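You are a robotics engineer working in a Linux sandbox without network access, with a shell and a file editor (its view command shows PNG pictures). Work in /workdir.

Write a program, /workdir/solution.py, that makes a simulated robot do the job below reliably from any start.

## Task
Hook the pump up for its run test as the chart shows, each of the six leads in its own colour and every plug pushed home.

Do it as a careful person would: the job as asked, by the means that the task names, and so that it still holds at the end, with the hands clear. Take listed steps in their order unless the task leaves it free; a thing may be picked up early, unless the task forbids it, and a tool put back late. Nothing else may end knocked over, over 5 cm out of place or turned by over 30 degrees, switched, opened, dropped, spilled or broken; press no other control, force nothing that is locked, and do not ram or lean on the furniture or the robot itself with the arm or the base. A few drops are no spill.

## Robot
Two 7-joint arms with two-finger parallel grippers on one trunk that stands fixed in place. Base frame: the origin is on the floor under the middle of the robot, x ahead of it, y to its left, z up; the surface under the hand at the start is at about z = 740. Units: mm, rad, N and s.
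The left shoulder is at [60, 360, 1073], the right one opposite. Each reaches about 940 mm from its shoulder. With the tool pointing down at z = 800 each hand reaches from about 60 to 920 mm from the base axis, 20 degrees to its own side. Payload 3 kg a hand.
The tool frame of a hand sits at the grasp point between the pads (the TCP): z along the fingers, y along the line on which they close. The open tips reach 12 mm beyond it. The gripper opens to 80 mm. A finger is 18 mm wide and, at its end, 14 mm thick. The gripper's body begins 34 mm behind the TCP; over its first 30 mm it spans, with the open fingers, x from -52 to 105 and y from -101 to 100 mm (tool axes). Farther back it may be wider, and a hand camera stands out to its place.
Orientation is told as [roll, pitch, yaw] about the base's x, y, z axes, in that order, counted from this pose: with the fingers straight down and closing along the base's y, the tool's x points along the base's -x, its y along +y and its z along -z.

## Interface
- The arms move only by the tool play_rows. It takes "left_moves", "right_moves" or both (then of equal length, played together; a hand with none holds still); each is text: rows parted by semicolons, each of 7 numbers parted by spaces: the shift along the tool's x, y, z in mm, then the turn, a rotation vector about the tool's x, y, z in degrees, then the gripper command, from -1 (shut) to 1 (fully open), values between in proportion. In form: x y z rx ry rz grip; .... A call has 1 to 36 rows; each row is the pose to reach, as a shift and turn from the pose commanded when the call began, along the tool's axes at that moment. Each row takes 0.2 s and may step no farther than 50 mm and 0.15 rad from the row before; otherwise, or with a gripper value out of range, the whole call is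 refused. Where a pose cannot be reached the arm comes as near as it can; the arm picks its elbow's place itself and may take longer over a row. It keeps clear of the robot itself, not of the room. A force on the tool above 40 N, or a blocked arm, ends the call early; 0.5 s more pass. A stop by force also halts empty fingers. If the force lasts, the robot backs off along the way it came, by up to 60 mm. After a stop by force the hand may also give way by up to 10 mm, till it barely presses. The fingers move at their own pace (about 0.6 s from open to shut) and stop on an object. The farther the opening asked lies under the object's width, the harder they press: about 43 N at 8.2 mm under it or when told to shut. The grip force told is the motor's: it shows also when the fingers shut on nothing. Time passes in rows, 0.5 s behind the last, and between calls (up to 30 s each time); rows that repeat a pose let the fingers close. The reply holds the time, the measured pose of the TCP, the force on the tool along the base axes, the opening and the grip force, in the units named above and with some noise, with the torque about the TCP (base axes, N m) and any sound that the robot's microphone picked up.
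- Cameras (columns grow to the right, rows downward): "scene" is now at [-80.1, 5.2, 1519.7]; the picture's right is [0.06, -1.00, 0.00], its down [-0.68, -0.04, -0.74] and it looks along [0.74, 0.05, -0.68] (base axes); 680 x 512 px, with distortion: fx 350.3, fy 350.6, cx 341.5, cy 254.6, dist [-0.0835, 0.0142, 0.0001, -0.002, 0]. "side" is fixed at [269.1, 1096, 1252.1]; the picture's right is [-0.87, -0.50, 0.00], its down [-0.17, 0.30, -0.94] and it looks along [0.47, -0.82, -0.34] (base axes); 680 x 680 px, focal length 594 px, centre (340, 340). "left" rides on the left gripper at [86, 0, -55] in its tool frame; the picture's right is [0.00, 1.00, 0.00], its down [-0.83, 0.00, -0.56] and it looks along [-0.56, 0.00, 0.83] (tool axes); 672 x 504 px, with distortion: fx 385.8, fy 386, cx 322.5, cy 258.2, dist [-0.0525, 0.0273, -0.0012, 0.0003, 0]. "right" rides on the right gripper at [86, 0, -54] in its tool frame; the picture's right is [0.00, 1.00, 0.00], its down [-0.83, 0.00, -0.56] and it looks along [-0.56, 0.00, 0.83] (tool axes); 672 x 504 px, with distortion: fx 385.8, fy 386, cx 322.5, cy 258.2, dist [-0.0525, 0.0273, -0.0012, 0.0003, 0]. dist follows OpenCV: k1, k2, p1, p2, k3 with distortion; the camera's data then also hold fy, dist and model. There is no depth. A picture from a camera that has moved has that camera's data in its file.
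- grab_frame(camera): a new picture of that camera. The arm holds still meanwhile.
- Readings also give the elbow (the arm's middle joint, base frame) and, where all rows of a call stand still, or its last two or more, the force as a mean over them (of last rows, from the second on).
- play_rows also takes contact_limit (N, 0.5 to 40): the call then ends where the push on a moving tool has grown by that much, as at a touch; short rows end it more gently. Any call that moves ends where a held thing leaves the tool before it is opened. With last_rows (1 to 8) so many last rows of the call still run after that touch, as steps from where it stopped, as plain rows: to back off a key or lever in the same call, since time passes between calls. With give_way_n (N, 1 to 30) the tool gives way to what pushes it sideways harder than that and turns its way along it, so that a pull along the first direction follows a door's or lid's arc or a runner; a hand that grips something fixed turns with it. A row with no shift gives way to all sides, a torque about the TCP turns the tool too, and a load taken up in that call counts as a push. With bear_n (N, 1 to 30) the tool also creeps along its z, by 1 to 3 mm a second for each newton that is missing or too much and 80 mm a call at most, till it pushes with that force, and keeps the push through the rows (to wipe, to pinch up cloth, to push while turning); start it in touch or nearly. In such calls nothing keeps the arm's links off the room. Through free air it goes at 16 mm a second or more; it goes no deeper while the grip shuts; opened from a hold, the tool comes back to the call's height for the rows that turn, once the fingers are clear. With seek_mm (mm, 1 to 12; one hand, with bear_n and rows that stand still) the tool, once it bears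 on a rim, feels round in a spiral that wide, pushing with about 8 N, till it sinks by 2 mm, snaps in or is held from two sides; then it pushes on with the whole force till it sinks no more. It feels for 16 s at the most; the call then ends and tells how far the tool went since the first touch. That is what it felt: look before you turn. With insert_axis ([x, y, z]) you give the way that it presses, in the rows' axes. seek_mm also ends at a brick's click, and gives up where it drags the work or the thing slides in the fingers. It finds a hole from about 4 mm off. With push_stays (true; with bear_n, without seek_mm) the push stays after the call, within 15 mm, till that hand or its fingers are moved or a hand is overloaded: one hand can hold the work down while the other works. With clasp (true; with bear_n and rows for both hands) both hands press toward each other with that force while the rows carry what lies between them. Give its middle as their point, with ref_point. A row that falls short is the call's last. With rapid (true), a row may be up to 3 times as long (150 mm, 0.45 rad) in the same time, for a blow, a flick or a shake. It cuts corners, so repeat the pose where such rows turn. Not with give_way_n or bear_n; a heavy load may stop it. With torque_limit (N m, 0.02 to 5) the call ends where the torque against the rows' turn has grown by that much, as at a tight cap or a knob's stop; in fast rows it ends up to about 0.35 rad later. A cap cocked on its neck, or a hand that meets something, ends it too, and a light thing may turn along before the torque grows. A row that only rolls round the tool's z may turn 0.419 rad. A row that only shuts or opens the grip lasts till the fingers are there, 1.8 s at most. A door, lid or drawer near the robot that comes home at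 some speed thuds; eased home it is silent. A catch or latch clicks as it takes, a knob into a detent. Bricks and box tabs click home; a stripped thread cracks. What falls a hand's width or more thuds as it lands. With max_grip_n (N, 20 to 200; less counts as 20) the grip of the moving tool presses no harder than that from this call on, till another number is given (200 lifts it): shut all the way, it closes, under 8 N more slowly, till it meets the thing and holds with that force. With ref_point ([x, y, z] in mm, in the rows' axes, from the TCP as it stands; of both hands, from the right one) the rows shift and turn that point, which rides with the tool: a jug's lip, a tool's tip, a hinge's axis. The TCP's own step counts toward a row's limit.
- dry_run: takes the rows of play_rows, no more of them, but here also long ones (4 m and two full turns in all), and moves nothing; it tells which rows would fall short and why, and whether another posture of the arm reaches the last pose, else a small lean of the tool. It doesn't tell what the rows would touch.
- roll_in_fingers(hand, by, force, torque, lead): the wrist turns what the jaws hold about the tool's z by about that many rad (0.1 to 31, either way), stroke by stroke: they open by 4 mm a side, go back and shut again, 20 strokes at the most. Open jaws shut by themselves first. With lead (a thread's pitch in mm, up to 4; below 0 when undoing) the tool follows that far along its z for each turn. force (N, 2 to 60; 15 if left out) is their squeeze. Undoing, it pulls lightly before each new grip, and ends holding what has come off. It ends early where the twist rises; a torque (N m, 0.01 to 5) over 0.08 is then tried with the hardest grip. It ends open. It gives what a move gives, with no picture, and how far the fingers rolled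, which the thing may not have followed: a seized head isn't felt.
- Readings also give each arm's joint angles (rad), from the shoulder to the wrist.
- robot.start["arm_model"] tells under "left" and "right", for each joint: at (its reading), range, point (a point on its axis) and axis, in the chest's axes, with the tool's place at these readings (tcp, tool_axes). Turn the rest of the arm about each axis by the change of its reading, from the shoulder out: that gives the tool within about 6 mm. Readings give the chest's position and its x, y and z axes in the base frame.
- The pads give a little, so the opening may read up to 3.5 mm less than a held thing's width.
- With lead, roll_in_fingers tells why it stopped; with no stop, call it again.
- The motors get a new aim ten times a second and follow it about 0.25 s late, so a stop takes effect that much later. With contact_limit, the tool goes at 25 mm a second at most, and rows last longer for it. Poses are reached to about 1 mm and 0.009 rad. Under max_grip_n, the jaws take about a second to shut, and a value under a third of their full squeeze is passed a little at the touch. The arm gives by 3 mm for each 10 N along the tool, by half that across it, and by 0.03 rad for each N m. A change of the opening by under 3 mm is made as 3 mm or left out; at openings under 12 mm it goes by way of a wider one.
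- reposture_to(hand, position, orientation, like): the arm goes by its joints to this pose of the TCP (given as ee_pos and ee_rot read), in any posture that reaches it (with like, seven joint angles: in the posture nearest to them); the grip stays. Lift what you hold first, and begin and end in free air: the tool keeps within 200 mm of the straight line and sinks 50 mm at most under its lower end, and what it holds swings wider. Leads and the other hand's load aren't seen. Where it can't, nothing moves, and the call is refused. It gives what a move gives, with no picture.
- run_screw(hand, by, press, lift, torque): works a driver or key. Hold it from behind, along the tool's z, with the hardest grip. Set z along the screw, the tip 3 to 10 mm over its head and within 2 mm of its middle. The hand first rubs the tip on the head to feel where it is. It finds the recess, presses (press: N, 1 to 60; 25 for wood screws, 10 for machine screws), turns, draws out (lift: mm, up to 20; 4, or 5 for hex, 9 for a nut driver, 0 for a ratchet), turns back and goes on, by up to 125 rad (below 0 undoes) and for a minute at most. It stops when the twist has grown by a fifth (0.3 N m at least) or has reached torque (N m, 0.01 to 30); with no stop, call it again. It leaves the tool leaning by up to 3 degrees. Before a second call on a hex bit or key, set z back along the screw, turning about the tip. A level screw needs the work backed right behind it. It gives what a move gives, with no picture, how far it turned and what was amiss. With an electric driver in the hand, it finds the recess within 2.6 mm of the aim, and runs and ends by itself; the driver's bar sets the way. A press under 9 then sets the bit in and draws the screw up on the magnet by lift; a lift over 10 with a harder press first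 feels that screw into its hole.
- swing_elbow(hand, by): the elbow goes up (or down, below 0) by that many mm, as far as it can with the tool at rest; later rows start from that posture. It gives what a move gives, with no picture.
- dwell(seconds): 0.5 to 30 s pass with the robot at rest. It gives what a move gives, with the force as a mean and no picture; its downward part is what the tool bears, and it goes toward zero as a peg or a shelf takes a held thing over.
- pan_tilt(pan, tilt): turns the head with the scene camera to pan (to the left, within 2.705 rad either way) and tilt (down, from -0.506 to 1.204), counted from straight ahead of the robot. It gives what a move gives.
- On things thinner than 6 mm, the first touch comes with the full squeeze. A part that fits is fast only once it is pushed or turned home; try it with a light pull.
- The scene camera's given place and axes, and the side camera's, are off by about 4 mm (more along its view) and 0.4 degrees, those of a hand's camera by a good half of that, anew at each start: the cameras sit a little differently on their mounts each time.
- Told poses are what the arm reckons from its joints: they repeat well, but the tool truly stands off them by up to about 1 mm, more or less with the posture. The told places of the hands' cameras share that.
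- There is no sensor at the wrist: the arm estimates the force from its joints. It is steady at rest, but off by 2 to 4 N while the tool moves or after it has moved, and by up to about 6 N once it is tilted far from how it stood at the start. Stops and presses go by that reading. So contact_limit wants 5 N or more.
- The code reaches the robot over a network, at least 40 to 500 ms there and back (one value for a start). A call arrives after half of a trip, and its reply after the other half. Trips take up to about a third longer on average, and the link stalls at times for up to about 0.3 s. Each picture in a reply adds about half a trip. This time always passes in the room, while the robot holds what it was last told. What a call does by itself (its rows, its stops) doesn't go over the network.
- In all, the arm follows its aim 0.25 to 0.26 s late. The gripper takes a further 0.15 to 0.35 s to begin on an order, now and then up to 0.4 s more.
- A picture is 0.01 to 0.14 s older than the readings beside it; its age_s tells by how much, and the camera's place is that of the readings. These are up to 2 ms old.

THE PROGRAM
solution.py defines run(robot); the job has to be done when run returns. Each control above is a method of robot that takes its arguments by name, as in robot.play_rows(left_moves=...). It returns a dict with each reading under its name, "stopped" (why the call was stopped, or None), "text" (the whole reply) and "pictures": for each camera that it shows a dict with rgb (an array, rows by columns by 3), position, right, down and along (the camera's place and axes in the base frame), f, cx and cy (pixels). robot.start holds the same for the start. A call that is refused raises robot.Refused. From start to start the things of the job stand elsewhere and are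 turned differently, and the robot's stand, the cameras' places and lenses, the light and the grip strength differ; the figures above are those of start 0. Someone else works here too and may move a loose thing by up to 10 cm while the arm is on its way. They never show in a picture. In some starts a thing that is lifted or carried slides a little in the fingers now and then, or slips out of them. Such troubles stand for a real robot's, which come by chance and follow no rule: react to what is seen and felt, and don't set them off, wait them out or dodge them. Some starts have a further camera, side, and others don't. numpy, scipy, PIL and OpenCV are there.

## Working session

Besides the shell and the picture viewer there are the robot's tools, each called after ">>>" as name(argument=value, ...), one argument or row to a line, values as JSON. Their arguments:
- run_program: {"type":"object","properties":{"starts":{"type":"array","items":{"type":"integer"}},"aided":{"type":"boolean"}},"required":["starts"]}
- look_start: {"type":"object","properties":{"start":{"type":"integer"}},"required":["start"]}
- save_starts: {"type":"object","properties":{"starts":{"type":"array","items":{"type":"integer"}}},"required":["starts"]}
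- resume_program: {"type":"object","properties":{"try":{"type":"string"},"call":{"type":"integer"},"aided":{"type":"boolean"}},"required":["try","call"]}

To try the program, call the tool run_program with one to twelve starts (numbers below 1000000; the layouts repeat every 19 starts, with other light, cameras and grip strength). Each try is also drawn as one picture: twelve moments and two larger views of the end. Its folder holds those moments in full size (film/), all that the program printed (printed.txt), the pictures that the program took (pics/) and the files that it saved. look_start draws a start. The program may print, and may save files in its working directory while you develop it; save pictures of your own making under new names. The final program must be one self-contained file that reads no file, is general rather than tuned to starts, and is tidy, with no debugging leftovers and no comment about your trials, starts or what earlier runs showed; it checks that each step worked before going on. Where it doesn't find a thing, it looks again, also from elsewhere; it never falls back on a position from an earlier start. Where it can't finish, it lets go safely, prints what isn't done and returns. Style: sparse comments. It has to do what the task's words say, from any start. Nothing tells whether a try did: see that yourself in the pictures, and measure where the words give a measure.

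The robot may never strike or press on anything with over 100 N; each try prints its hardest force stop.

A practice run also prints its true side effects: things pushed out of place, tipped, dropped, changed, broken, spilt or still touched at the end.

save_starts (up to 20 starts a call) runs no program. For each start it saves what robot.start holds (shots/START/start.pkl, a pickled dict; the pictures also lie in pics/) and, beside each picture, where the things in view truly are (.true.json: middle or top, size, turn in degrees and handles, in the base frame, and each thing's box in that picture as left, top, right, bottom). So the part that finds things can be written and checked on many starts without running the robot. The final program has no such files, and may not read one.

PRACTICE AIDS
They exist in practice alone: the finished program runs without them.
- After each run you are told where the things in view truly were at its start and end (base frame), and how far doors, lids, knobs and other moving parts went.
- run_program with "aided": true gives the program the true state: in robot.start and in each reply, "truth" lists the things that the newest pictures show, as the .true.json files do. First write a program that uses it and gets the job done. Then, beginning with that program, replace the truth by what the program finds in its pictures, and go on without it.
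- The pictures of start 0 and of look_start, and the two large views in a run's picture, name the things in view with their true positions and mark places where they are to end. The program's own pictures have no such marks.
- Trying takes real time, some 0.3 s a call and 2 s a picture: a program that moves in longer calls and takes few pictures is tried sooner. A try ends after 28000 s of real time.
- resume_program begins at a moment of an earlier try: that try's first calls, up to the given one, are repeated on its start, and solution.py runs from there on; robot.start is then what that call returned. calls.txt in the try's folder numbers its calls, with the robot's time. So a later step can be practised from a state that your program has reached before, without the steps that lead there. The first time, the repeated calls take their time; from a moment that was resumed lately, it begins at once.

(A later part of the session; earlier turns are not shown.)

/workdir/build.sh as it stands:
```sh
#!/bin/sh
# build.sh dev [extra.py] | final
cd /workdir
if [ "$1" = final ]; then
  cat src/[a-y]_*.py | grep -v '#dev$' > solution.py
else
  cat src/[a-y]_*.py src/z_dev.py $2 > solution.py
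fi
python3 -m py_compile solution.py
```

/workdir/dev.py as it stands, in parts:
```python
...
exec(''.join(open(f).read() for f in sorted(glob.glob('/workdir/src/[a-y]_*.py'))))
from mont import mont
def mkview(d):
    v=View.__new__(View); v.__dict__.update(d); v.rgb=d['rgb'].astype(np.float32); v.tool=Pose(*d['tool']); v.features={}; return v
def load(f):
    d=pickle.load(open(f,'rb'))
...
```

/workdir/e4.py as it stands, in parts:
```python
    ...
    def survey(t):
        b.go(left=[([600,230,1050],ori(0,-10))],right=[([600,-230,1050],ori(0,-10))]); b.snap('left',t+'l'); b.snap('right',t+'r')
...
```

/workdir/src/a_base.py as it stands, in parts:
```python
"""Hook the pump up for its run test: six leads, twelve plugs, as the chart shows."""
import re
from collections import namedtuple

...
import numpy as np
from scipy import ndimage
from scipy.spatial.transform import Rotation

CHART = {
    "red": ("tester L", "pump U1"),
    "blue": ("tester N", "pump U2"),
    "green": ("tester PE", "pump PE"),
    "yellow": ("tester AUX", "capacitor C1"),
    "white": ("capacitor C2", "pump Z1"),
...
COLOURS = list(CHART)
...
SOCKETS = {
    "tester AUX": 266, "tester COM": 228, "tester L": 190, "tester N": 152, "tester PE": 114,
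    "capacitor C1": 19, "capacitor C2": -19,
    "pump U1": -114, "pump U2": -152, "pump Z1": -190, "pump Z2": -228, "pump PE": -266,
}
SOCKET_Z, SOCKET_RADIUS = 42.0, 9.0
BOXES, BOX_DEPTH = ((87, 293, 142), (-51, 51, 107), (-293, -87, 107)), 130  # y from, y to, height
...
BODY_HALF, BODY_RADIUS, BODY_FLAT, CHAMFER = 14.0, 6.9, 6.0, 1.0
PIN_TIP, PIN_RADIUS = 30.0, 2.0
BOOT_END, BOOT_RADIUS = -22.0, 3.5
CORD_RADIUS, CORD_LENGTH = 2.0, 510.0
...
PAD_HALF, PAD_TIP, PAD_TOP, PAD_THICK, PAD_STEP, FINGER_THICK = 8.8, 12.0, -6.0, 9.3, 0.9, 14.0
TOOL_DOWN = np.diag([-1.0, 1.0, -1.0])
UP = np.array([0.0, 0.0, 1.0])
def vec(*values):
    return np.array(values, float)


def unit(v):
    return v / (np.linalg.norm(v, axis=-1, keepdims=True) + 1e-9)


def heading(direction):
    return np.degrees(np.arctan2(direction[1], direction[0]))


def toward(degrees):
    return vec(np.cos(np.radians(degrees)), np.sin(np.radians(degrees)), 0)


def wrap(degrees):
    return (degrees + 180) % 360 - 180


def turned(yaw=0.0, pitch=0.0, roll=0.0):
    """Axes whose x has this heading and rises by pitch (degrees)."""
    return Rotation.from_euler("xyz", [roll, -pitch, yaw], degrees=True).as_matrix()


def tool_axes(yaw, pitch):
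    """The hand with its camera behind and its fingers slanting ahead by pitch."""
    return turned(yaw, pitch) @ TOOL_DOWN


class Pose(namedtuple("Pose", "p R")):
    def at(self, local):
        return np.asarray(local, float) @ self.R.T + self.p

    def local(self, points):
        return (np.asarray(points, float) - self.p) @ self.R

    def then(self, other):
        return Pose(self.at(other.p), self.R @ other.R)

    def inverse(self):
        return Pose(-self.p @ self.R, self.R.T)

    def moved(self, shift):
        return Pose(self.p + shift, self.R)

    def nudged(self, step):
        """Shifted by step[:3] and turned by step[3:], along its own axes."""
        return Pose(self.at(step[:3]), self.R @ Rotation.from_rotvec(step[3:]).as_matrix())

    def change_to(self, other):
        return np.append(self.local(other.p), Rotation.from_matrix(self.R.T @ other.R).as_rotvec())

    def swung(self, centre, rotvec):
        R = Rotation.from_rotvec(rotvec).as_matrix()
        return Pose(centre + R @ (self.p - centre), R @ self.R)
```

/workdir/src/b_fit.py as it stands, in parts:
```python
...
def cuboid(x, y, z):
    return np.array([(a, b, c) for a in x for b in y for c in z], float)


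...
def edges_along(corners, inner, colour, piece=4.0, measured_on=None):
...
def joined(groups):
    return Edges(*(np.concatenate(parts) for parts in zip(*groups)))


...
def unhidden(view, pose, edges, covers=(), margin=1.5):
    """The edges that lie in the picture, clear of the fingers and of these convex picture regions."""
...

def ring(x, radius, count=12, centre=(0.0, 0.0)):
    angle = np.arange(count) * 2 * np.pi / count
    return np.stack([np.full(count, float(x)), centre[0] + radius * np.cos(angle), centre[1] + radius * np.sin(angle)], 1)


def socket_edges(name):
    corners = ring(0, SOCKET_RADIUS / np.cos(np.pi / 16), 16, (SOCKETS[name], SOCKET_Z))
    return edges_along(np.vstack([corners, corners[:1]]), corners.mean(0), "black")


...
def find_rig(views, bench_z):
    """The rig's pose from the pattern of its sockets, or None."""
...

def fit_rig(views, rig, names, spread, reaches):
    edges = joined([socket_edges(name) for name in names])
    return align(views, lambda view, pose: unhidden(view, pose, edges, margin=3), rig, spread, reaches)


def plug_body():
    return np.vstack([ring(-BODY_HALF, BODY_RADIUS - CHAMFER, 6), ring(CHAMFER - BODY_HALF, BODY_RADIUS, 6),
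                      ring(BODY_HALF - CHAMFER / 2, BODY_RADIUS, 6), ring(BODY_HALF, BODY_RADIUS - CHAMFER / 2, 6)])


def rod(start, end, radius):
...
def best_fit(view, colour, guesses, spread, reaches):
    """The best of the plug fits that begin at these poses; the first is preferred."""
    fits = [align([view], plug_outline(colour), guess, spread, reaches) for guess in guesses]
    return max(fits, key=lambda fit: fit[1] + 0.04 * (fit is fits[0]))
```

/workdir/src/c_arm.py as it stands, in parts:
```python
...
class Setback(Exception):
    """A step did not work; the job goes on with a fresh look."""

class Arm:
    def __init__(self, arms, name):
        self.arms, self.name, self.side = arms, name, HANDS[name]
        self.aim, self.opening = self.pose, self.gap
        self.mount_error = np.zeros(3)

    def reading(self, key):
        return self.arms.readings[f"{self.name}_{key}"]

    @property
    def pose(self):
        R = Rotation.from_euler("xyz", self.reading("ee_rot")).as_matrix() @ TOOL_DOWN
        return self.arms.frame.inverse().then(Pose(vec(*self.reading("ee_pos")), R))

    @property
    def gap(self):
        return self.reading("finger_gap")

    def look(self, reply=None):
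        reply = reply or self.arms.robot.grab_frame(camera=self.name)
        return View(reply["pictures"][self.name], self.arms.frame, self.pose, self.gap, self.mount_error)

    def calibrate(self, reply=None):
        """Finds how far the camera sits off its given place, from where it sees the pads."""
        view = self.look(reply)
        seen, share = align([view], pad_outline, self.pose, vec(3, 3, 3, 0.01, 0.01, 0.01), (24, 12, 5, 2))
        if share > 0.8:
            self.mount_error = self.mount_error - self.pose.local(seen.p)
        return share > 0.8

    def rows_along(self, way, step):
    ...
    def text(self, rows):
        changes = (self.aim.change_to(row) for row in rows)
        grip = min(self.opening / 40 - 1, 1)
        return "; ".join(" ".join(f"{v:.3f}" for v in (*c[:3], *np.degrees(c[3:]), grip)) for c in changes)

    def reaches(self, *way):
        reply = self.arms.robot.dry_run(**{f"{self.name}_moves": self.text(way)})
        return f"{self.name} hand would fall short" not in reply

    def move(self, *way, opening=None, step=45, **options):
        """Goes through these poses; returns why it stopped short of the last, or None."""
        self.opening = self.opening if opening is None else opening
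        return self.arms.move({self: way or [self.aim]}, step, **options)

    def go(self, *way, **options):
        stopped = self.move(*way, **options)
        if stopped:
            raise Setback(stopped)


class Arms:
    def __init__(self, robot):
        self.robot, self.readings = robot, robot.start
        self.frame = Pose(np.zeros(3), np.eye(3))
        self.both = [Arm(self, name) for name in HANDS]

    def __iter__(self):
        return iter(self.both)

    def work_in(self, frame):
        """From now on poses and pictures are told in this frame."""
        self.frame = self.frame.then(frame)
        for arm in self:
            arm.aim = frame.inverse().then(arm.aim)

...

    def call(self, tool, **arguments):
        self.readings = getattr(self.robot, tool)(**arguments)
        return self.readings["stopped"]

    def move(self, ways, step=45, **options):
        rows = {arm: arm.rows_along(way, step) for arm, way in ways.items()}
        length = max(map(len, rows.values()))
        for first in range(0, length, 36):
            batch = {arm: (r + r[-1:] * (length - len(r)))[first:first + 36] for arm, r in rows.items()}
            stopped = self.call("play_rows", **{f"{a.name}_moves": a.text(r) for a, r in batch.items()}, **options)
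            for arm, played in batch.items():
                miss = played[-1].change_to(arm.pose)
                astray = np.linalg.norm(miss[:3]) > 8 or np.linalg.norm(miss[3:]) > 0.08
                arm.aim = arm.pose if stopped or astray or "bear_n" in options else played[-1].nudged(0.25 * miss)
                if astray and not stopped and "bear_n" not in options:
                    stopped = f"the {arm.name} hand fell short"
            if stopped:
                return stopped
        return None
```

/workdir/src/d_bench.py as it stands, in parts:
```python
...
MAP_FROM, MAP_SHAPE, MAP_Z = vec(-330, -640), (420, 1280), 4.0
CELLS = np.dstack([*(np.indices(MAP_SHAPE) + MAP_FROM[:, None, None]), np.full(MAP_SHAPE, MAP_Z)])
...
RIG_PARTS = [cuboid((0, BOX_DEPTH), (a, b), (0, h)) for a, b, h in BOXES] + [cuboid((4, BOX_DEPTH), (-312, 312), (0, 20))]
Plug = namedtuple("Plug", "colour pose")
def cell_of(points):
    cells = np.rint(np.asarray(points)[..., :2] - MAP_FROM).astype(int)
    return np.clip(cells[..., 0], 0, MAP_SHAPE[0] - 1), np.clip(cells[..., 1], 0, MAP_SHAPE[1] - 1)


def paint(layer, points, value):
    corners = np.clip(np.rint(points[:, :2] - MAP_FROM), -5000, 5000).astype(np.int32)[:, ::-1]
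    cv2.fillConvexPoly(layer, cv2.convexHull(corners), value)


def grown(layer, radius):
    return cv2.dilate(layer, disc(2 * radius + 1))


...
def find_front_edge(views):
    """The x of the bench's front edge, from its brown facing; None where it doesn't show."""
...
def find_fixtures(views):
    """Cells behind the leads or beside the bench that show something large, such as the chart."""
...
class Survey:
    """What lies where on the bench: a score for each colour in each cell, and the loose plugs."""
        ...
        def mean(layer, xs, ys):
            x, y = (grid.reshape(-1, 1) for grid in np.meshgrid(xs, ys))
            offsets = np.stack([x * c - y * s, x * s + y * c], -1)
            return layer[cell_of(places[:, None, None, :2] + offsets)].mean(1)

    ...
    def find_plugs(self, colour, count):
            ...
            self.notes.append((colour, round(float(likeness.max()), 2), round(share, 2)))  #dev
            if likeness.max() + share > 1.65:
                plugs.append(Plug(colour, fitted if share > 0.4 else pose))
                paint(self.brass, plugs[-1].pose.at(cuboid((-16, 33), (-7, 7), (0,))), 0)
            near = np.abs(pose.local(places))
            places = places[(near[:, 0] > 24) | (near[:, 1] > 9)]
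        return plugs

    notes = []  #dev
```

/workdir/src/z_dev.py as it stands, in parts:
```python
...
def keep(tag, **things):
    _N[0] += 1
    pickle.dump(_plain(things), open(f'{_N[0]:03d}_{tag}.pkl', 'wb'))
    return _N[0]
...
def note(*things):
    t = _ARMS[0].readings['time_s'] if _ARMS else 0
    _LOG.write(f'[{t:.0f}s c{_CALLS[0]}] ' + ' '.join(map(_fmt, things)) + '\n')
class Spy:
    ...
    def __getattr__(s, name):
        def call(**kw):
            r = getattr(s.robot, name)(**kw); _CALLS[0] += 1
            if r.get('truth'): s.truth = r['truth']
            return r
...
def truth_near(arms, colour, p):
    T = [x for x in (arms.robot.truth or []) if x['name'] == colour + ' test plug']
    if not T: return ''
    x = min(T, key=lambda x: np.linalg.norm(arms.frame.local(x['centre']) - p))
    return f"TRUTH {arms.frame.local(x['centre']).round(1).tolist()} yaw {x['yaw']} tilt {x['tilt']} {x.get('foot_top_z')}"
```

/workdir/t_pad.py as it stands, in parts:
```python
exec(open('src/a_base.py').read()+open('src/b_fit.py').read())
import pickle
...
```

View /workdir/v/h.png

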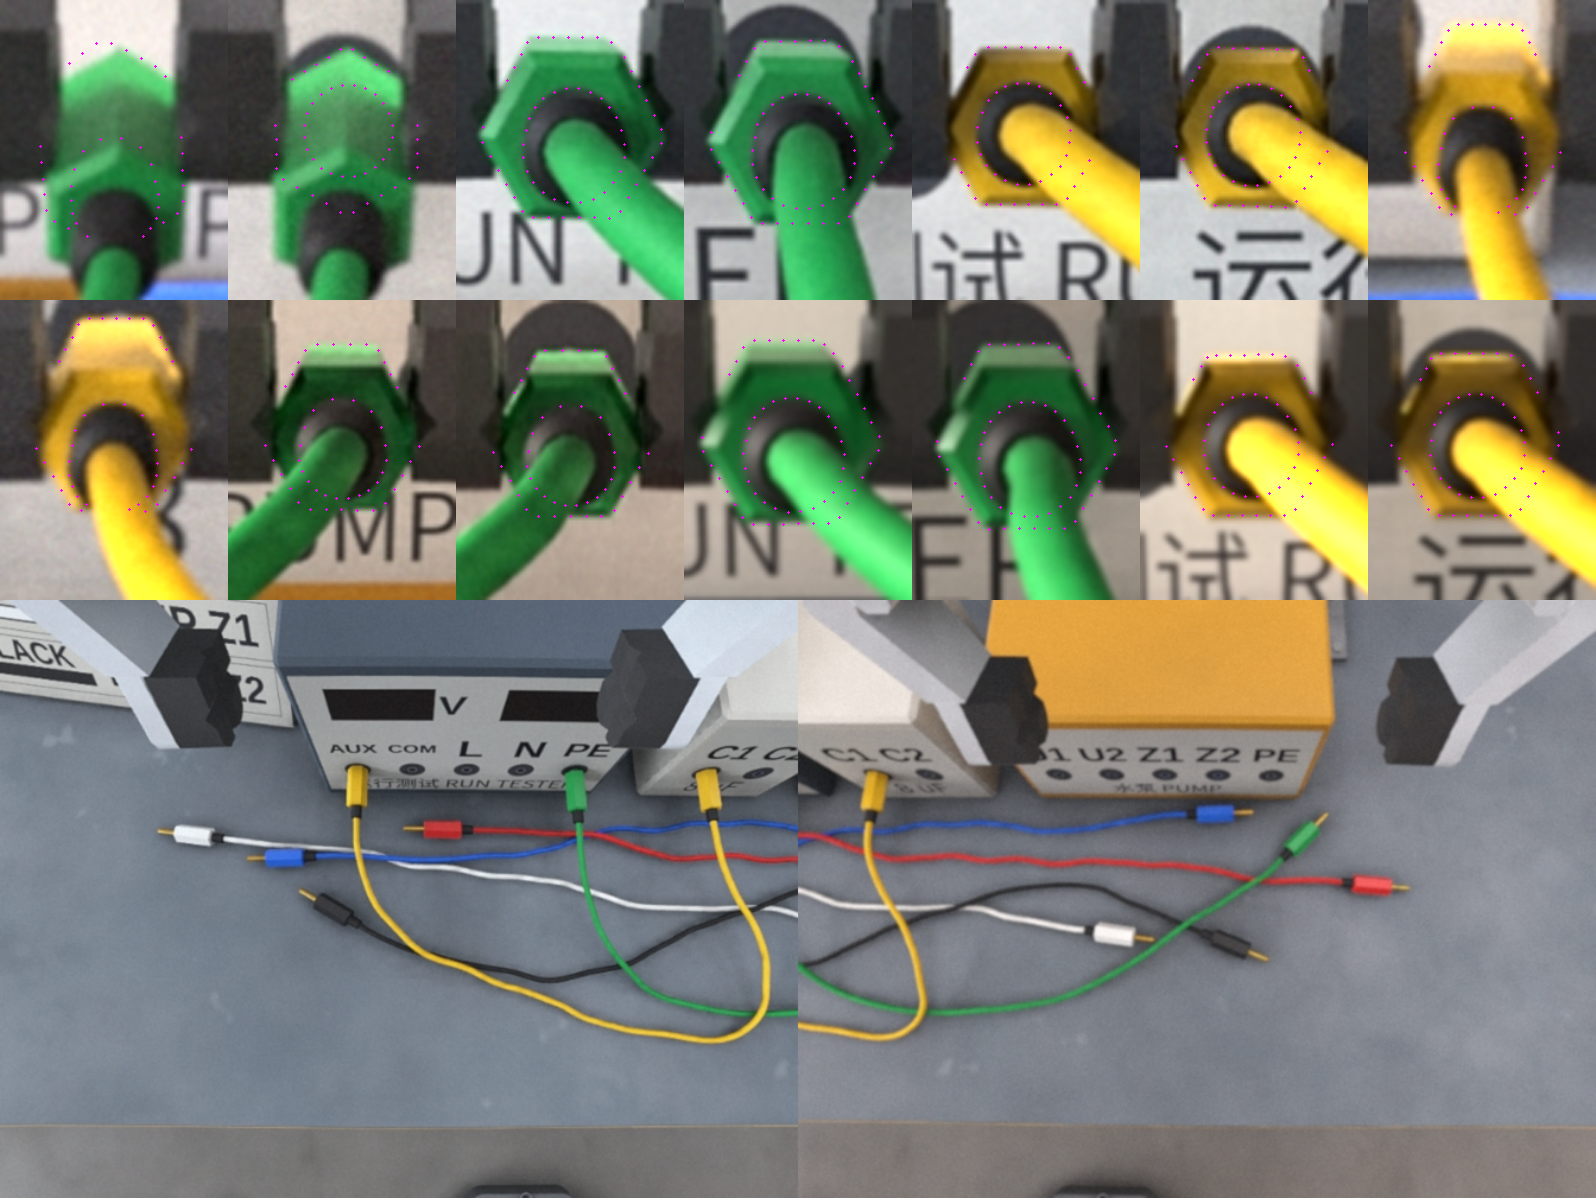

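```bash
cd /workdir; python3 - <<'EOF'
s=open('src/b_fit.py').read()
s=s.replace('''def socket_edges(name):
    corners = ring(0, SOCKET_RADIUS / np.cos(np.pi / 16), 16, (SOCKETS[name], SOCKET_Z))
    return edges_along(np.vstack([corners, corners[:1]]), corners.mean(0), "black")
''','''def mouth_of(socket):
    return vec(0, SOCKETS[socket], SOCKET_Z)


def socket_edges(socket, upper_only):
    corners = ring(0, SOCKET_RADIUS / np.cos(np.pi / 16), 16) + mouth_of(socket)
    return edges_along(corners[1:8] if upper_only else np.vstack([corners, corners[:1]]), mouth_of(socket), "black")
''')
s=s.replace('''def ring(x, radius, count=12, centre=(0.0, 0.0)):
    angle = np.arange(count) * 2 * np.pi / count
    return np.stack([np.full(count, float(x)), centre[0] + radius * np.cos(angle), centre[1] + radius * np.sin(angle)], 1)''','''def ring(x, radius, count=12):
    angle = np.arange(count) * 2 * np.pi / count
    return np.stack([np.full(count, float(x)), radius * np.cos(angle), radius * np.sin(angle)], 1)''')
s=s.replace('''def fit_rig(views, rig, names, spread, reaches):
    edges = joined([socket_edges(name) for name in names])''','''def fit_rig(views, rig, sockets, spread, reaches, plugged=()):
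    edges = joined([socket_edges(socket, socket in plugged) for socket in sockets])''')
s=s.replace('''unhidden(view, pose, edges, margin=3), rig, spread, reaches)
''','''unhidden(view, pose, edges, margin=3), rig, spread, reaches)

''')
s=s.replace("\n\n\n\ndef plug_body","\n\n\ndef plug_body")
open('src/b_fit.py','w').write(s)

s=open('src/a_base.py').read()
s=s.replace('''import re
from collections import namedtuple''','''from collections import Counter, namedtuple''')
s=s.replace("from scipy import ndimage\n","from scipy import ndimage, sparse\nfrom scipy.sparse.csgraph import dijkstra\n")
s=s.replace('''TOOL_DOWN = np''','''CAMERA_AT = (85.5, 0.0, -54.5)
TOOL_DOWN = np''')
s=s.rstrip('\n')+'''


ORIGIN = Pose(np.zeros(3), np.eye(3))


'''
open('src/a_base.py','w').write(s)

s=open('src/c_arm.py').read()
a=s.index("    def reaches("); b=s.index("    def move(self, *way")
s=s[:a]+s[b:]
s=s.replace('''    def look(self, reply''','''    @property
    def force(self):
        return vec(*self.reading("force")) @ self.arms.frame.R

    def look(self, reply''')
s=s.replace("self.frame = Pose(np.zeros(3), np.eye(3))","self.frame = ORIGIN")
a=s.index("    def call(self, tool")
s=s[:a]+'''    def call(self, tool, **arguments):
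        self.readings = getattr(self.robot, tool)(**arguments)
        self.snapped |= "snap" in self.readings["text"]
        return self.readings["stopped"]

    def can_reach(self, ways):
        length = max(map(len, ways.values()))
        reply = self.robot.dry_run(**{f"{arm.name}_moves": arm.text(padded(way, length)) for arm, way in ways.items()})
        return not any(f"{arm.name} hand would fall short" in reply for arm in ways)

    def play(self, ways, step, **options):
        rows = {arm: arm.rows_along(way, step) for arm, way in ways.items()}
        length = max(map(len, rows.values()))
        for first in range(0, length, 36):
            batch = {arm: padded(way, length)[first:first + 36] for arm, way in rows.items()}
            stopped = self.call("play_rows", **{f"{a.name}_moves": a.text(r) for a, r in batch.items()}, **options)
            for arm, played in batch.items():
                arm.aim = arm.pose if stopped or "bear_n" in options else played[-1]
            if stopped:
                return stopped
        return None

    def move(self, ways, step=45, **options):
        """Moves the hands through free air, or until they touch; returns why they stopped short, or None."""
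        for _ in range(2):
            stopped = self.play(ways, step, **options)
            if stopped or "contact_limit" in options or "bear_n" in options:
                return stopped
            late = {}
            for arm, way in ways.items():
                miss = arm.aim.change_to(arm.pose)
                if np.linalg.norm(miss[:3]) > 4 or np.linalg.norm(miss[3:]) > 0.05:
                    arm.aim, late[arm] = arm.pose, way[-1:]
                else:
                    arm.aim = arm.aim.nudged(0.25 * miss)
            if not late:
                return None
            ways = late
        return "a hand fell short of its aim"


'''
s=s.replace("        self.both = [Arm","        self.snapped = False\n        self.both = [Arm")
s=s.replace('''class Arm:
''','''def padded(way, length):
    return list(way) + [way[-1]] * (length - len(way))


class Arm:
''',1)
s=s.replace('''            raise Setback(stopped)

''','''            raise Setback(stopped)

    def set_fingers(self, opening, **options):
        self.opening = opening
        self.arms.play({self: [self.aim]}, 45, **options)

    def touch_down(self, pose, beyond):
        """Sinks to this pose and feels a little beyond it; returns how far above it the hand came to rest."""
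        self.go(pose.moved((0, 0, 7)), step=20)
        for limit in (5, 8):
            self.move(pose.moved((0, 0, -beyond)), step=1.2, contact_limit=limit)
            if self.pose.p[2] < pose.p[2] + 2.5:
                break
        return self.pose.p[2] - pose.p[2]

''')
open('src/c_arm.py','w').write(s)

s=open('src/d_bench.py').read()
s=s.replace("    notes = []  #dev\n",'''    def trace(self, colour, start, end=None):
        """The cord's course from near start to near end, or to as far as it shows; it may pass under others."""
        own = self.scores[colour][::2, ::2] > 0.4
        passable = grown(own.astype(np.uint8), 7) > 0
        points, on_cord = CELLS[::2, ::2][passable], own[passable]
        if not on_cord.any():
            return np.zeros((0, 3))
        pairs = KDTree(points).query_pairs(4.6, output_type="ndarray")
        length = np.linalg.norm(points[pairs[:, 0]] - points[pairs[:, 1]], axis=1)
        cost = length * np.where(on_cord[pairs].all(1), 1, 6)
        graph = sparse.coo_matrix((cost, pairs.T), shape=(len(points),) * 2)

        def nearest(place, among):
            return np.argmin(np.where(among, np.linalg.norm(points[:, :2] - place[:2], axis=1), np.inf))

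        distance, before = dijkstra(graph, directed=False, indices=nearest(start, on_cord), return_predecessors=True)
        found = on_cord & np.isfinite(distance)
        course = [np.argmax(np.where(found, distance, -1)) if end is None else nearest(end, found)]
        while before[course[-1]] >= 0:
            course.append(before[course[-1]])
        return ndimage.gaussian_filter1d(points[course[::-1]], 1.5, axis=0, mode="nearest")

    notes = []  #dev
''')
open('src/d_bench.py','w').write(s)
s=open('src/a_base.py').read()
s=s.replace("from scipy.spatial.transform","from scipy.spatial import KDTree\nfrom scipy.spatial.transform")
open('src/a_base.py','w').write(s)
EOF
cat > src/e_grips.py <<'EOF'
# ---------------------------------------------------------------- where a hand has room

SIDE_OPENING, END_OPENING, CORD_OPENING = 20.0, 37.0, 22.0
END_REACH = PAD_TIP + BOOT_RADIUS - 0.2


def grid(x, y, z):
    return cuboid(np.atleast_1d(x), np.atleast_1d(y), np.atleast_1d(z))


def fingertip_points(opening, closed):
    """The fingertips' lower surface, swept from open to closed, in tool axes."""
    across = np.arange(closed / 2 + 2, opening / 2 + FINGER_THICK + 0.1, 2)
    across = np.append(across, -across)
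    return np.vstack([grid((9, 7, 4, 0, -4, -9), across, PAD_TIP), grid((9, -9), across, (8, 3, -4))])


def hand_points(opening):
    """The rest of the hand's lower surface: finger roots, body, rear block and camera."""
    roots = [grid((-11, 11), side * (opening / 2 + out), z) for side in (1, -1) for out, z in ((20, -14), (27, -25))]
    body = grid((-19, 19), np.linspace(-101, 101, 30), (-37, -65))
    block = [grid(x, (-16, 0, 16), z) for x, z in ((-30, -45.5), (-38, -45.5), (-46, -45.5), (-53, -45.5), (-53, -84))]
    camera = [grid(x, np.linspace(-15, 15, 5), z) for x, z in ((74, -62), (83, -56), (92.5, -50), (99, -58), (110, -72))]
    return np.vstack([*roots, body, *block, *camera])


def tip_height(pitch):
    """How high the TCP is when the fingertips stand on the bench."""
    return PAD_HALF * np.sin(np.radians(pitch)) + PAD_TIP * np.cos(np.radians(pitch))


class SideGrip(namedtuple("SideGrip", "pitch back")):
    """From behind the plug, on the sides of its body, back mm behind its middle: ready to plug in."""
    opening, closed = SIDE_OPENING, 2 * BODY_RADIUS + 2

    def on(self, plug):
        yaw = heading(plug.R[:, 0])
        return Pose(vec(*(plug.p - self.back * toward(yaw))[:2], tip_height(self.pitch)), tool_axes(yaw, self.pitch))


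class EndGrip(namedtuple("EndGrip", "turn pitch offset")):
    """Across the plug, on the ends of its body above pin and boot: needs little room, but only carries."""
    opening, closed = END_OPENING, 2 * BODY_HALF

    def on(self, plug):
        R = tool_axes(heading(plug.R[:, 0]) + self.turn, self.pitch)
        return Pose(plug.p - R @ vec(self.offset, 0, END_REACH), R)


# The tester is tall enough to meet the hand's rear block, unless the hand leans back further.
SIDE_GRIPS = {
    True: [SideGrip(33, 11), SideGrip(30, 8), SideGrip(27, 10)],
    False: [SideGrip(29, 8), SideGrip(26, 8)],
}
END_GRIPS = [EndGrip(side * 90 + skew, pitch, offset)
             for skew in (0, -6, 6, -12, 12) for pitch, offset in ((30, 4), (31, 0), (34, -3), (38, -5)) for side in (1, -1)]


def footprint(pose, margin=0.0):
    return pose.at(grid((BOOT_END - margin, PIN_TIP + margin), (-BODY_RADIUS - margin, BODY_RADIUS + margin), 0))


class Room:
    """The heights of what stands and lies on the bench."""

    def __init__(self, survey, plugs, plugged, fixtures):
        self.survey, self.plugs = survey, plugs
        tall = np.where(fixtures, 300, 0).astype(np.float32)
        for part in RIG_PARTS[::-1]:
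            paint(tall, part, part[:, 2].max())
        for socket in plugged:
            paint(tall, mouth_of(socket) + grid((-52, -1), (-7, 7), 0), SOCKET_Z + 7)
        self.tall = np.where(grown(tall, 2) > 0, grown(tall, 2) + 2, 0)
        self.cords = {colour: score > 0.5 for colour, score in survey.scores.items()}
        beside_others = grown(np.any([self.cords[c] for c in COLOURS if c != "black"], 0).astype(np.uint8), 2)
        self.cords["black"] &= (beside_others == 0) & (grown(self.tall, 6) < 100)

    def heights(self, without_plug=None, without_cord=None):
        low = np.any([cells for colour, cells in self.cords.items() if colour != without_cord], 0)
        low = low.astype(np.float32) * 2 * CORD_RADIUS
        if without_plug:
            own = np.zeros(MAP_SHAPE, np.uint8)
            paint(own, footprint(without_plug.pose, 4), 1)
            low[(own > 0) & (self.cords[without_plug.colour] | self.cords["black"])] = 0
            paint(low, without_plug.pose.at(grid((10, PIN_TIP + 3), (-4, 4), 0)), 0)
        for plug in self.plugs:
            if plug is not without_plug:
                paint(low, plug.pose.at(grid((BOOT_END, PIN_TIP), (-2, 2), 0)), 9)
                paint(low, plug.pose.at(grid((-BODY_HALF, BODY_HALF), (-6, 6), 0)), 2 * BODY_FLAT)
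        return np.maximum(low, self.tall)

    def intrusion(self, heights, tool, opening, closed):
        """How deep (mm) the hand in this pose reaches into things."""
        points = tool.at(np.vstack([fingertip_points(opening, closed), hand_points(opening)]))
        under = heights[cell_of(points)]
        depth = np.sort(np.where(under > 0, under - points[:, 2], 0))
        return max(depth[-2], depth[-1] - 4, 0)

    def grips_for(self, plug, grips, heights=None):
        heights = self.heights(plug) if heights is None else heights
        return [g for g in grips if self.intrusion(heights, g.on(plug.pose), g.opening, g.closed) < 1.5]

    def covered(self, plug):
        """Whether another lead's cord lies across the plug's body."""
        cells = cell_of(plug.pose.at(grid(np.arange(-15, 16), (-2, 0, 2), 0)))
        return sum(self.cords[c][cells].sum() for c in COLOURS if c not in (plug.colour, "black")) > 8


EOF
cat > src/f_hands.py <<'EOF'
# ---------------------------------------------------------------- handling a plug

CARRY_X, CARRY_Z = -118.0, 92.0
HOME_DEPTH = PIN_TIP - BODY_HALF - 0.5
ARM_STIFFNESS = 3.2  # N/mm along the push


def look_closely(arm, plug):
    """The plug's pose from the hand that hovers over it."""
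    view = arm.look()
    guesses = [plug.pose.nudged(vec(x, y, 0, 0, 0, 0)) for x, y in ((0, 0), (4, 0), (-4, 0))]
    pose, share = best_fit(view, plug.colour, guesses, vec(2, 2, 1, 3, 1.5, 3), (12, 6, 3, 2))
    note("close", keep("close", view=view, pose=pose, colour=plug.colour), pose, share, plug.pose.local(pose.p))  #dev
    if share < (0.4 if plug.colour == "black" else 0.5):
        raise Setback("the plug isn't where it was seen")
    return pose


def take(arm, plug, grip):
    """Grips the plug that the hand hovers over; returns its pose in the hand."""
    pose = look_closely(arm, plug)
    if isinstance(grip, SideGrip):
        rest = arm.touch_down(grip.on(pose), 4)
        arm.set_fingers(0, max_grip_n=200)
        good = 9.5 < arm.gap < 14.5
    else:
        rest = arm.touch_down(grip.on(pose), 3)
        arm.set_fingers(0, max_grip_n=25)
        good = 24 < arm.gap < 31
    note("took", grip, "rest", rest, "gap", arm.gap, "F", arm.force)  #dev
    if not good:
        raise Setback("the fingers didn't close on the plug")
    return arm.pose.inverse().then(pose)


def put_down(arm, pose, opening):
    arm.go(pose.moved((0, 0, 35)), step=30)
    arm.touch_down(pose, 1)
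    arm.set_fingers(opening)
    arm.go(arm.aim.moved((0, 0, 25)), arm.aim.moved((0, 0, 90)))


def see_in_hand(arm, view, colour, held, anew):
    """The pose of the gripped plug in the hand, and how well the picture bears it out."""
    if not 9.5 < arm.gap < 14.5:
        raise Setback("the plug slipped out")
    pose = view.tool.then(held)
    guesses = [pose]
    if anew:
        across = view.tool.R[:, 1]
        level = turned(heading(across) - 90, np.degrees(np.arcsin(pose.R[2, 0])), 30 if arm.gap < 11.4 else 0)
        pose = Pose(pose.p - across * view.tool.local(pose.p)[1], level)
        pivot = pose.at((-8, 0, 0))
        guesses = [pose.swung(pivot, -np.radians(tilt) * across).moved((0, 0, drop))
                   for drop in (0, -2.5) for tilt in (0, 7, -7, 14)]
    pose, share = best_fit(view, colour, guesses, vec(1, 0.5, 1.2, 4, 4, 1.2), (7, 4, 2, 2))
    note("held", keep("held", view=view, pose=pose, colour=colour), pose, share, "gap", arm.gap, truth_near(arm.arms, colour, pose.p))  #dev
    return view.tool.inverse().then(pose), share


def lined_up(held, mouth, depth):
    """The tool pose that has the held plug's pin on the socket's axis, this deep."""
    R = tool_axes(0, 30)
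    axis = R @ held.R[:, 0]
    R = turned(0, -np.degrees(np.arcsin(axis[2]))) @ turned(-heading(axis)) @ R
    return Pose(mouth + (depth, 0, 0) - R @ held.at((PIN_TIP, 0, 0)), R)


def pitch_of(tool):
    return np.degrees(np.arcsin(np.clip(tool.R[0, 2], -1, 1)))


def depth_allowed(held, socket):
    """How deep the pin can go before the hand itself would meet the box."""
    points = lined_up(held, mouth_of(socket), 0).at(np.vstack([hand_points(14), fingertip_points(14, 10)]))
    height = min(BOXES, key=lambda box: abs(box[0] + box[1] - 2 * SOCKETS[socket]))[2]
    return -points[points[:, 2] < height + 2, 0].max() - 1.5


class Push:
    """Pushing a held plug into its socket."""

    def __init__(self, arm, held, mouth):
        self.arm, self.held, self.mouth = arm, held, mouth
        self.free_force = arm.force[0]
        arm.arms.snapped = False

    @property
    def depth(self):
        return self.arm.pose.then(self.held).at((PIN_TIP, 0, 0))[0] - self.mouth[0]

    @property
    def force(self):
        return self.free_force - self.arm.force[0]

    def to(self, depth, limit):
        self.arm.move(self.arm.aim.moved((depth - self.depth - max(self.force, 0) / ARM_STIFFNESS, 0, 0)),
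                      step=1.6, contact_limit=limit)
        note("push", depth, limit, "->", self.depth, "F", self.force, "snap", self.arm.arms.snapped)  #dev

    def wiggle(self, force):
        """Bears on the plug and rocks it about the socket's mouth, which frees a pin that binds."""
        start = self.arm.aim
        turns = np.radians([(0, 2, 0), (0, 3.5, 0), (0, 0, 0), (0, -3.5, 0), (0, 0, 0), (0, 0, 2), (0, 0, -2), (0, 0, 0)])
        self.arm.move(*(start.swung(self.mouth, turn) for turn in turns), start,
                      bear_n=force, insert_axis=start.R[0].tolist())
        note("wiggle", force, "->", self.depth, "F", self.force, "snap", self.arm.arms.snapped)  #dev

    def start(self, depth):
        """Gets the pin into the hole; tells whether it is in."""
        self.to(depth, 9)
        if 2.5 < self.depth < depth - 3:
            self.wiggle(9)
        return self.depth > 4.5

    def finish(self):
        """Pushes the plug home; tells whether it snapped in."""
        self.to(HOME_DEPTH + 5, 30)
        if not self.arm.arms.snapped:
            self.wiggle(22)
        if not self.arm.arms.snapped:
            self.to(HOME_DEPTH + 8, 34)
        return self.arm.arms.snapped

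    def let_go(self):
        ease = max(self.force - 5, 0) / ARM_STIFFNESS
        if ease:
            self.arm.arms.play({self.arm: [self.arm.aim.moved((-ease, 0, 0))]}, 45)
        self.arm.set_fingers(SIDE_OPENING)
        self.arm.aim = self.arm.pose


def press_home(arm, mouth, depth):
    """Takes a new, deeper grip on a plug that is partly in its socket and pushes it home."""
    plug = Pose(mouth + (depth - PIN_TIP, 0, 0), np.eye(3))
    tool = Pose(plug.p + (-5.5, 0, 3), tool_axes(0, 38))
    arm.go(tool.moved((-3, 0, 7)), tool, opening=SIDE_OPENING, step=15)
    push = Push(arm, arm.pose.inverse().then(plug), mouth)
    arm.set_fingers(0, max_grip_n=200)
    if not 9.5 < arm.gap < 14.5:
        raise Setback("the plug is gone from its socket")
    snapped = push.finish()
    firm = push.force > 20 and push.depth > HOME_DEPTH - 2
    push.let_go()
    return snapped or firm


def back_away(arm):
    arm.go(arm.aim.moved((-8, 0, 14)), arm.aim.moved((-35, 0, 70)), step=25)


EOF
cat > src/g_job.py <<'EOF'
# ---------------------------------------------------------------- the job

COLOUR_OF = {socket: colour for colour, sockets in CHART.items() for socket in sockets}
MOST_STEPS = 70


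def camera_over(x, y, z, pitch):
    R = tool_axes(0, pitch)
    return Pose(vec(x, y, z) - R @ CAMERA_AT, R)


def hover_over(tool):
    return [tool.moved((0, 0, 130)), tool.moved((0, 0, 50))]


class Job:
    def __init__(self, robot):
        self.arms = Arms(robot)
        _ARMS.append(self.arms)  #dev
        self.plugged = {}  # socket: whether its plug is known to be home
        self.tries = Counter()
        self.busy = None

    # ------------------------------------------------------------ looking

    def views_from(self, poses):
        for arm in poses:
            arm.opening = 80
        ways = {arm: [Pose(vec(*arm.aim.p[:2], max(arm.aim.p[2], 170)), arm.aim.R), pose] for arm, pose in poses.items()}
        self.arms.move(ways)
        return [arm.look() for arm in poses]

    def set_up(self):
        arms, start = self.arms, self.arms.readings
        uncalibrated = [arm for arm in arms if not arm.calibrate(start)]
        views = [arm.look(start) for arm in arms]
        rig = find_rig(views, BENCH_Z)
        for shift in (0, 250, -250):
            if rig is None:
                views = self.views_from({arm: camera_over(420, 230 * arm.side + shift, BENCH_Z + 370, 0) for arm in arms})
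                rig = find_rig(views, BENCH_Z)
        if rig is None:
            raise Setback("the sockets are nowhere to be seen")
        arms.work_in(fit_rig(views, rig, SOCKETS, vec(5, 5, 2, 0.01, 0.01, 0.5), (8, 4, 2))[0])
        views = self.views_from({arm: camera_over(-345, 250 * arm.side, 370, 0) for arm in arms})
        for arm in uncalibrated:
            arm.calibrate()
        self.edge = find_front_edge(views) or -200
        self.posts = {arm: camera_over(-150, 225 * arm.side, 340, -22) for arm in arms}
        self.fixtures = find_fixtures(views + self.views_from(self.posts))
        note("rig", arms.frame, "edge", self.edge, [a.mount_error for a in arms], keep("setup", views=views, fixtures=self.fixtures))  #dev

    def look_over(self):
        """Finds the loose plugs, from further poses too if some are missing."""
        views = self.views_from(self.posts)
        self.drop_pulled_plugs(views)
        for others in ([(-130, 400 * arm.side, 340, -12) for arm in self.arms], None):
            standing = [mouth_of(socket) + cuboid((-44, 0), (-9, 9), (-8, 8)) for socket in self.plugged]
            self.survey = Survey(views, ~self.fixtures & (CELLS[..., 0] > self.edge - 18), standing)
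            self.plugs = [plug for colour in COLOURS for plug in self.survey.find_plugs(colour, len(self.free(colour)))]
            if others is None or len(self.plugs) + len(self.plugged) == len(SOCKETS):
                break
            views += self.views_from({arm: camera_over(*place) for arm, place in zip(self.arms, others)})
        self.room = Room(self.survey, self.plugs, self.plugged, self.fixtures)
        note("survey", keep("survey", views=views, plugged=dict(self.plugged), edge=self.edge, fixtures=self.fixtures), len(self.plugs), "loose", len(self.plugged), "in")  #dev

    def plug_in_socket(self, view, socket, mouth):
        """How deep the picture shows a plug in this socket, and how well it bears that out."""
        guesses = [Pose(mouth + (depth - PIN_TIP, 0, 0), turned(0, 0, roll))
                   for depth in (HOME_DEPTH, 11, 6) for roll in (0, 30)]
        pose, share = best_fit(view, COLOUR_OF[socket], guesses, vec(2.5, 1, 0.2, 10, 1, 2), (5, 3, 2))
        return pose.at((PIN_TIP, 0, 0))[0] - mouth[0], share

    def drop_pulled_plugs(self, views):
        for socket in list(self.plugged):
            view = min(views, key=lambda view: abs(view.eye[1] - SOCKETS[socket]))
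            empty = fit_rig([view], ORIGIN, [socket], vec(2, 2, 2, 0.01, 0.01, 0.01), (4, 2))[1]
            depth, share = self.plug_in_socket(view, socket, mouth_of(socket))
            note("  seen", socket, depth, share, "empty", empty)  #dev
            if share < 0.45 and empty > 0.8:
                del self.plugged[socket]

    def inspect(self):
        """Looks closely at every plug in its socket; returns the mouths and depths of those not home."""
        loose = {}
        for low, high, _ in BOXES:
            pose = camera_over(-128, (low + high) / 2, 205, -6)
            arm = self.hand_for([pose], pose.p[1])
            if arm is None:
                continue
            self.start_with(arm, [pose.moved((-30, 0, 60)), pose], 80)
            view = arm.look()
            sockets = [socket for socket, y in SOCKETS.items() if low < y < high]
            rig, rig_share = fit_rig([view], ORIGIN, sockets, vec(1.5, 1.5, 1.5, 0.01, 0.01, 0.2), (5, 3, 2), self.plugged)
            note("inspect", keep("inspect", view=view, rig=rig), rig, rig_share)  #dev
            for socket in set(sockets) & set(self.plugged):
                depth, share = self.plug_in_socket(view, socket, rig.at(mouth_of(socket)))
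                note("  ", socket, depth, share, self.plugged[socket])  #dev
                doubtful = depth < HOME_DEPTH - 2.2 and not self.tries["press", socket] > 1
                if doubtful or not self.plugged[socket]:
                    loose[socket] = rig.at(mouth_of(socket)), min(depth, HOME_DEPTH)
            self.arms.move({arm: [pose.moved((-30, 0, 60))]})
        return loose

    # ------------------------------------------------------------ choosing

    def free(self, colour):
        return [socket for socket in CHART[colour] if socket not in self.plugged]

    def loose(self, colour):
        return sorted((plug for plug in self.plugs if plug.colour == colour), key=lambda plug: -plug.pose.p[1])

    def socket_for(self, plug):
        return self.free(plug.colour)[[p is plug for p in self.loose(plug.colour)].index(True)]

    def other_end(self, colour, plug):
        """Where the lead's other end is, and whether it is plugged in."""
        for socket in CHART[colour]:
            if socket in self.plugged:
                return mouth_of(socket) + (-40, 0, 0), True
        others = [other.pose.at((BOOT_END, 0, 0)) for other in self.loose(colour) if other is not plug]
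        return (others[0] if others else None), False

    def aside(self, arm, way):
        """Where the other hand waits while this one goes this way."""
        idle = self.arms.other(arm)
        post = self.posts[idle]
        clear = max(idle.side * pose.p[1] for pose in way) + 370
        return {idle: [post.moved((0, idle.side * max(clear - idle.side * post.p[1], 0), 0))]}

    def hand_for(self, way, y):
        for arm in sorted(self.arms, key=lambda arm: -arm.side * self.arms.frame.at((0, y, 0))[1]):
            if self.arms.can_reach({arm: way, **self.aside(arm, way)}):
                return arm
        return None

    def start_with(self, arm, way, opening, later=()):
        self.busy, arm.opening = arm, opening
        stopped = self.arms.move({arm: way, **self.aside(arm, [*way, *later])})
        if stopped:
            raise Setback(stopped)

    def side_grips(self, plug):
        if self.room.covered(plug):
            return []
        return self.room.grips_for(plug, SIDE_GRIPS[self.socket_for(plug).startswith("tester")])

    def parking_places(self, colour, plug, here):
        """Poses in which the plug would lie free for the side grip, best first."""
        other, anchored = self.other_end(colour, plug)
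        other = here - 500 * plug.pose.R[:, 0] if other is None else other
        heights = self.room.heights(plug, colour)
        to_cord, to_plug = (ndimage.distance_transform_edt(heights < level) for level in (1, 8))
        places = grid(np.arange(self.edge + 28, CARRY_X + 5, 6), np.arange(-480, 481, 12), BODY_FLAT)
        span = np.linalg.norm((places - other)[:, :2], axis=1)
        ahead = unit((places - other) * (1, 1, 0) + (0, 150 * np.sign(here[1] - other[1]), 0))
        along = places[:, None] + np.arange(-24, 31, 6)[:, None] * ahead[:, None]
        full = CORD_LENGTH - (50 if anchored else 0) - BOOT_END
        cost = (0.2 * np.maximum(33 - to_cord[cell_of(along[:, :7])].min(1), 0)
                + 0.5 * np.maximum(24 - to_plug[cell_of(along)].min(1), 0)
                + (1.0 if anchored else 0.02) * np.maximum(span - full, 0) + 0.012 * np.maximum(full - 30 - span, 0)
                + 0.06 * np.maximum(self.edge + 50 - places[:, 0], 0)
                + 0.08 * np.maximum(places[:, 0] + 158, 0) * (np.abs(places[:, 1]) < 350)
                + 0.002 * np.linalg.norm(places - here, axis=1) + 9 * ~self.survey.seen[cell_of(places)]
                + 9 * (np.sign(places[:, 1] - other[1]) != np.sign(here[1] - other[1])))
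        trail = places[:, None] + np.linspace(0.06, 0.5, 23)[:, None] * (other - places)[:, None]
        for neighbour in self.plugs:
            if neighbour.colour != colour:
                near = np.linalg.norm((trail - neighbour.pose.p)[..., :2], axis=2).min(1)
                cost += 0.05 * np.maximum(35 - near, 0)
        poses = [(cost[k], Pose(places[k], turned(heading(ahead[k])))) for k in np.argsort(cost)[:40]]
        blocked = [not self.room.grips_for(Plug(colour, pose), SIDE_GRIPS[False], heights) for _, pose in poses]
        return [poses[k][1] for k in np.argsort([c + 2 * b for (c, _), b in zip(poses, blocked)])], heights

    def choices(self):
        """The steps that could come next, most fitting first."""
        ready = {id(plug): bool(self.side_grips(plug)) for plug in self.plugs}
        steps = []
        for colour in COLOURS:
            plugs, missing = self.loose(colour), len(self.free(colour)) - len(self.loose(colour))
            begun = len(self.free(colour)) == 1
            inmost = min([abs(plug.pose.p[1]) for plug in plugs], default=0)
            unready = [plug for plug in plugs if not ready[id(plug)]]
            order = 5 if begun else 10 + len(unready) + inmost / 200 - 1.5 * (colour == "black")
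            if missing:
                steps.append((order - 1, self.fetch_by_cord, colour, None))
            for plug in plugs:
                x, y = plug.pose.p[:2]
                under_sockets = x > -78 and abs(y) < 320 and not begun
                if ready[id(plug)] and not (missing and not begun):
                    outward = (SOCKETS[self.socket_for(plug)] - y) * (1 if plug is plugs[0] else -1)
                    waits = 2.5 * any(other.pose.p[0] > -100 for other in unready)
                    steps.append((order + waits - outward / 1000, self.plug_in, colour, plug))
                urgency = 4 + x / 1000 if under_sockets else order + 0.7
                steps.append((urgency + 3 * ready[id(plug)], self.relay, colour, plug))
                steps.append((urgency + 6.5 * (not begun) + 4 * ready[id(plug)] + 2, self.fetch_by_cord, colour, plug))
        return sorted(steps, key=lambda step: step[0] + 1.6 * self.tries[self.key(*step[1:])])

    def key(self, action, colour, plug):
        return action.__name__, colour, plug and self.socket_for(plug), len(self.free(colour))

    # ------------------------------------------------------------ the steps: each returns False if it can't begin

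    def plug_in(self, colour, plug):
        socket = self.socket_for(plug)
        grip = self.side_grips(plug)[0]
        mouth, tool = mouth_of(socket), grip.on(plug.pose)
        low, high, _ = min(BOXES, key=lambda box: abs(box[0] + box[1] - 2 * mouth[1]))
        inward = np.sign((low + high) / 2 - mouth[1]) or -np.sign(mouth[1])
        facing = tool_axes(0, grip.pitch)
        showing = Pose(mouth + (-100, 57 * inward, 16), facing)
        carry = [Pose(vec(CARRY_X, showing.p[1], CARRY_Z), facing), showing]
        home = Pose(mouth + (-22, 0, 9), facing)
        arm = self.hand_for([*hover_over(tool), tool, *carry, home], (tool.p[1] + mouth[1]) / 2)
        if arm is None:
            return False
        note("PLUG IN", colour, socket, arm.name, plug.pose, grip)  #dev
        self.start_with(arm, hover_over(tool), grip.opening, [showing, home])
        held = take(arm, plug, grip)
        taken = arm.aim
        lifted = Pose(vec(min(taken.p[0], CARRY_X), taken.p[1], CARRY_Z), taken.R)
        arm.go(taken.moved((0, 0, 45)), lifted, *carry, step=32)
        view = arm.look()
        rig, share = fit_rig([view], ORIGIN, [socket], vec(0.01, 2, 2, 0.01, 0.01, 0.01), (8, 4, 2))
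        mouth = rig.at(mouth) if share > 0.55 else mouth
        note("mouth", mouth - mouth_of(socket), share, "F", arm.force)  #dev
        held, share = see_in_hand(arm, view, colour, held, True)
        if self.sound_grip(colour, held, share):
            arm.go(lined_up(held, mouth, -45).moved((0, 0, 18)), lined_up(held, mouth, -12).moved((0, 0, 12)), step=20)
            if self.insert(arm, colour, socket, held, mouth):
                return True
            arm.go(arm.aim.moved((-20, 0, 20)), step=20)
        arm.go(carry[0], lifted, step=32)
        put_down(arm, taken, grip.opening)
        raise Setback("the plug sat badly in the fingers")

    @staticmethod
    def sound_grip(colour, held, share):
        pitch = pitch_of(lined_up(held, np.zeros(3), 0))
        return share > (0.2 if colour == "black" else 0.42) and 19 < pitch < 42

    def insert(self, arm, colour, socket, held, mouth):
        for attempt, (dy, dz) in enumerate(((0, 0), (0, 0), (0, -1.8), (0, 1.8), (1.8, 0), (-1.8, 0))):
            aim = mouth + (0, dy, dz)
            arm.go(lined_up(held, aim, -8), step=20)
            seen, share = see_in_hand(arm, arm.look(), colour, held, attempt > 0 or arm.gap < 11.4)
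            held = seen if self.sound_grip(colour, seen, share) else held
            allowed = depth_allowed(held, socket)
            if allowed < 6 or (attempt and held is not seen):
                return False
            arm.go(lined_up(held, aim, -3), step=20)
            push = Push(arm, held, aim)
            note("tip", arm.pose.then(held).at((PIN_TIP, 0, 0)) - aim, "allowed", allowed, "pitch", pitch_of(arm.pose))  #dev
            if push.start(min(allowed, 10.5)):
                self.plugged[socket] = False
                self.plugged[socket] = push.finish() if allowed > HOME_DEPTH else self.arms.snapped
                depth = min(push.depth, HOME_DEPTH)
                push.let_go()
                if not self.plugged[socket]:
                    self.plugged[socket] = press_home(arm, aim, depth)
                back_away(arm)
                note("DONE", socket, self.plugged[socket])  #dev
                return True
        arm.go(lined_up(held, mouth, -8), step=20)
        return False

    def relay(self, colour, plug):
        """Carries a plug that the side grip can't get at to where it can."""
        grips = [] if self.room.covered(plug) else self.room.grips_for(plug, END_GRIPS)
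        if not grips:
            return False
        places, heights = self.parking_places(colour, plug, plug.pose.p)
        turns = sorted({np.sign(grip.turn) for grip in grips}, key=lambda s: abs(wrap(heading(plug.pose.R[:, 0]) + 90 * s)))
        for turn in turns:
            grip = next(grip for grip in grips if np.sign(grip.turn) == turn)
            square = grip._replace(turn=90 * turn)
            fitting = [place for place in places if self.room.grips_for(Plug(colour, place), [square], heights)]
            for place in fitting[:12:4]:
                tool, target = grip.on(plug.pose), square.on(place)
                arm = self.hand_for([*hover_over(tool), tool, target.moved((0, 0, 45)), target], tool.p[1])
                if arm:
                    note("RELAY", colour, arm.name, plug.pose, "to", place, grip)  #dev
                    self.start_with(arm, hover_over(tool), grip.opening, [target])
                    take(arm, plug, grip)
                    lift = 45 if not self.plugged else 60
                    arm.go(arm.aim.moved((-2, 0, 12)), arm.aim.moved((-10, 0, lift)), target.moved((0, 0, lift)), step=22)
                    if arm.gap < 24:
                        raise Setback("the plug slipped out")
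                    put_down(arm, target, grip.opening)
                    return True
        return False

    def pinch_for(self, colour, course, along, spare):
        """A hand, its pose and the place along the course where it can pinch the cord, as near the far end as may be."""
        heights = self.room.heights(None, colour)
        asked = 0
        for k in range(np.searchsorted(along, along[-1] - spare) - 1, 8, -3):
            if course[k, 0] < self.edge + 14 or not self.room.cords[colour][cell_of(course[k])]:
                continue
            yaw = heading(course[min(k + 3, len(course) - 1)] - course[k - 3])
            for turn, pitch in ((0, 0), (180, 0), (0, 22), (180, 22), (30, 15), (-30, 15), (150, 15), (-150, 15)):
                R = tool_axes(yaw + turn, pitch)
                tool = Pose(vec(*course[k, :2], tip_height(pitch)), R)
                if asked < 12 and self.room.intrusion(heights, tool, CORD_OPENING + 3, 0) < 1.5:
                    asked += 1
                    arm = self.hand_for([*hover_over(tool), tool], tool.p[1])
                    if arm:
                        return arm, tool, k, yaw
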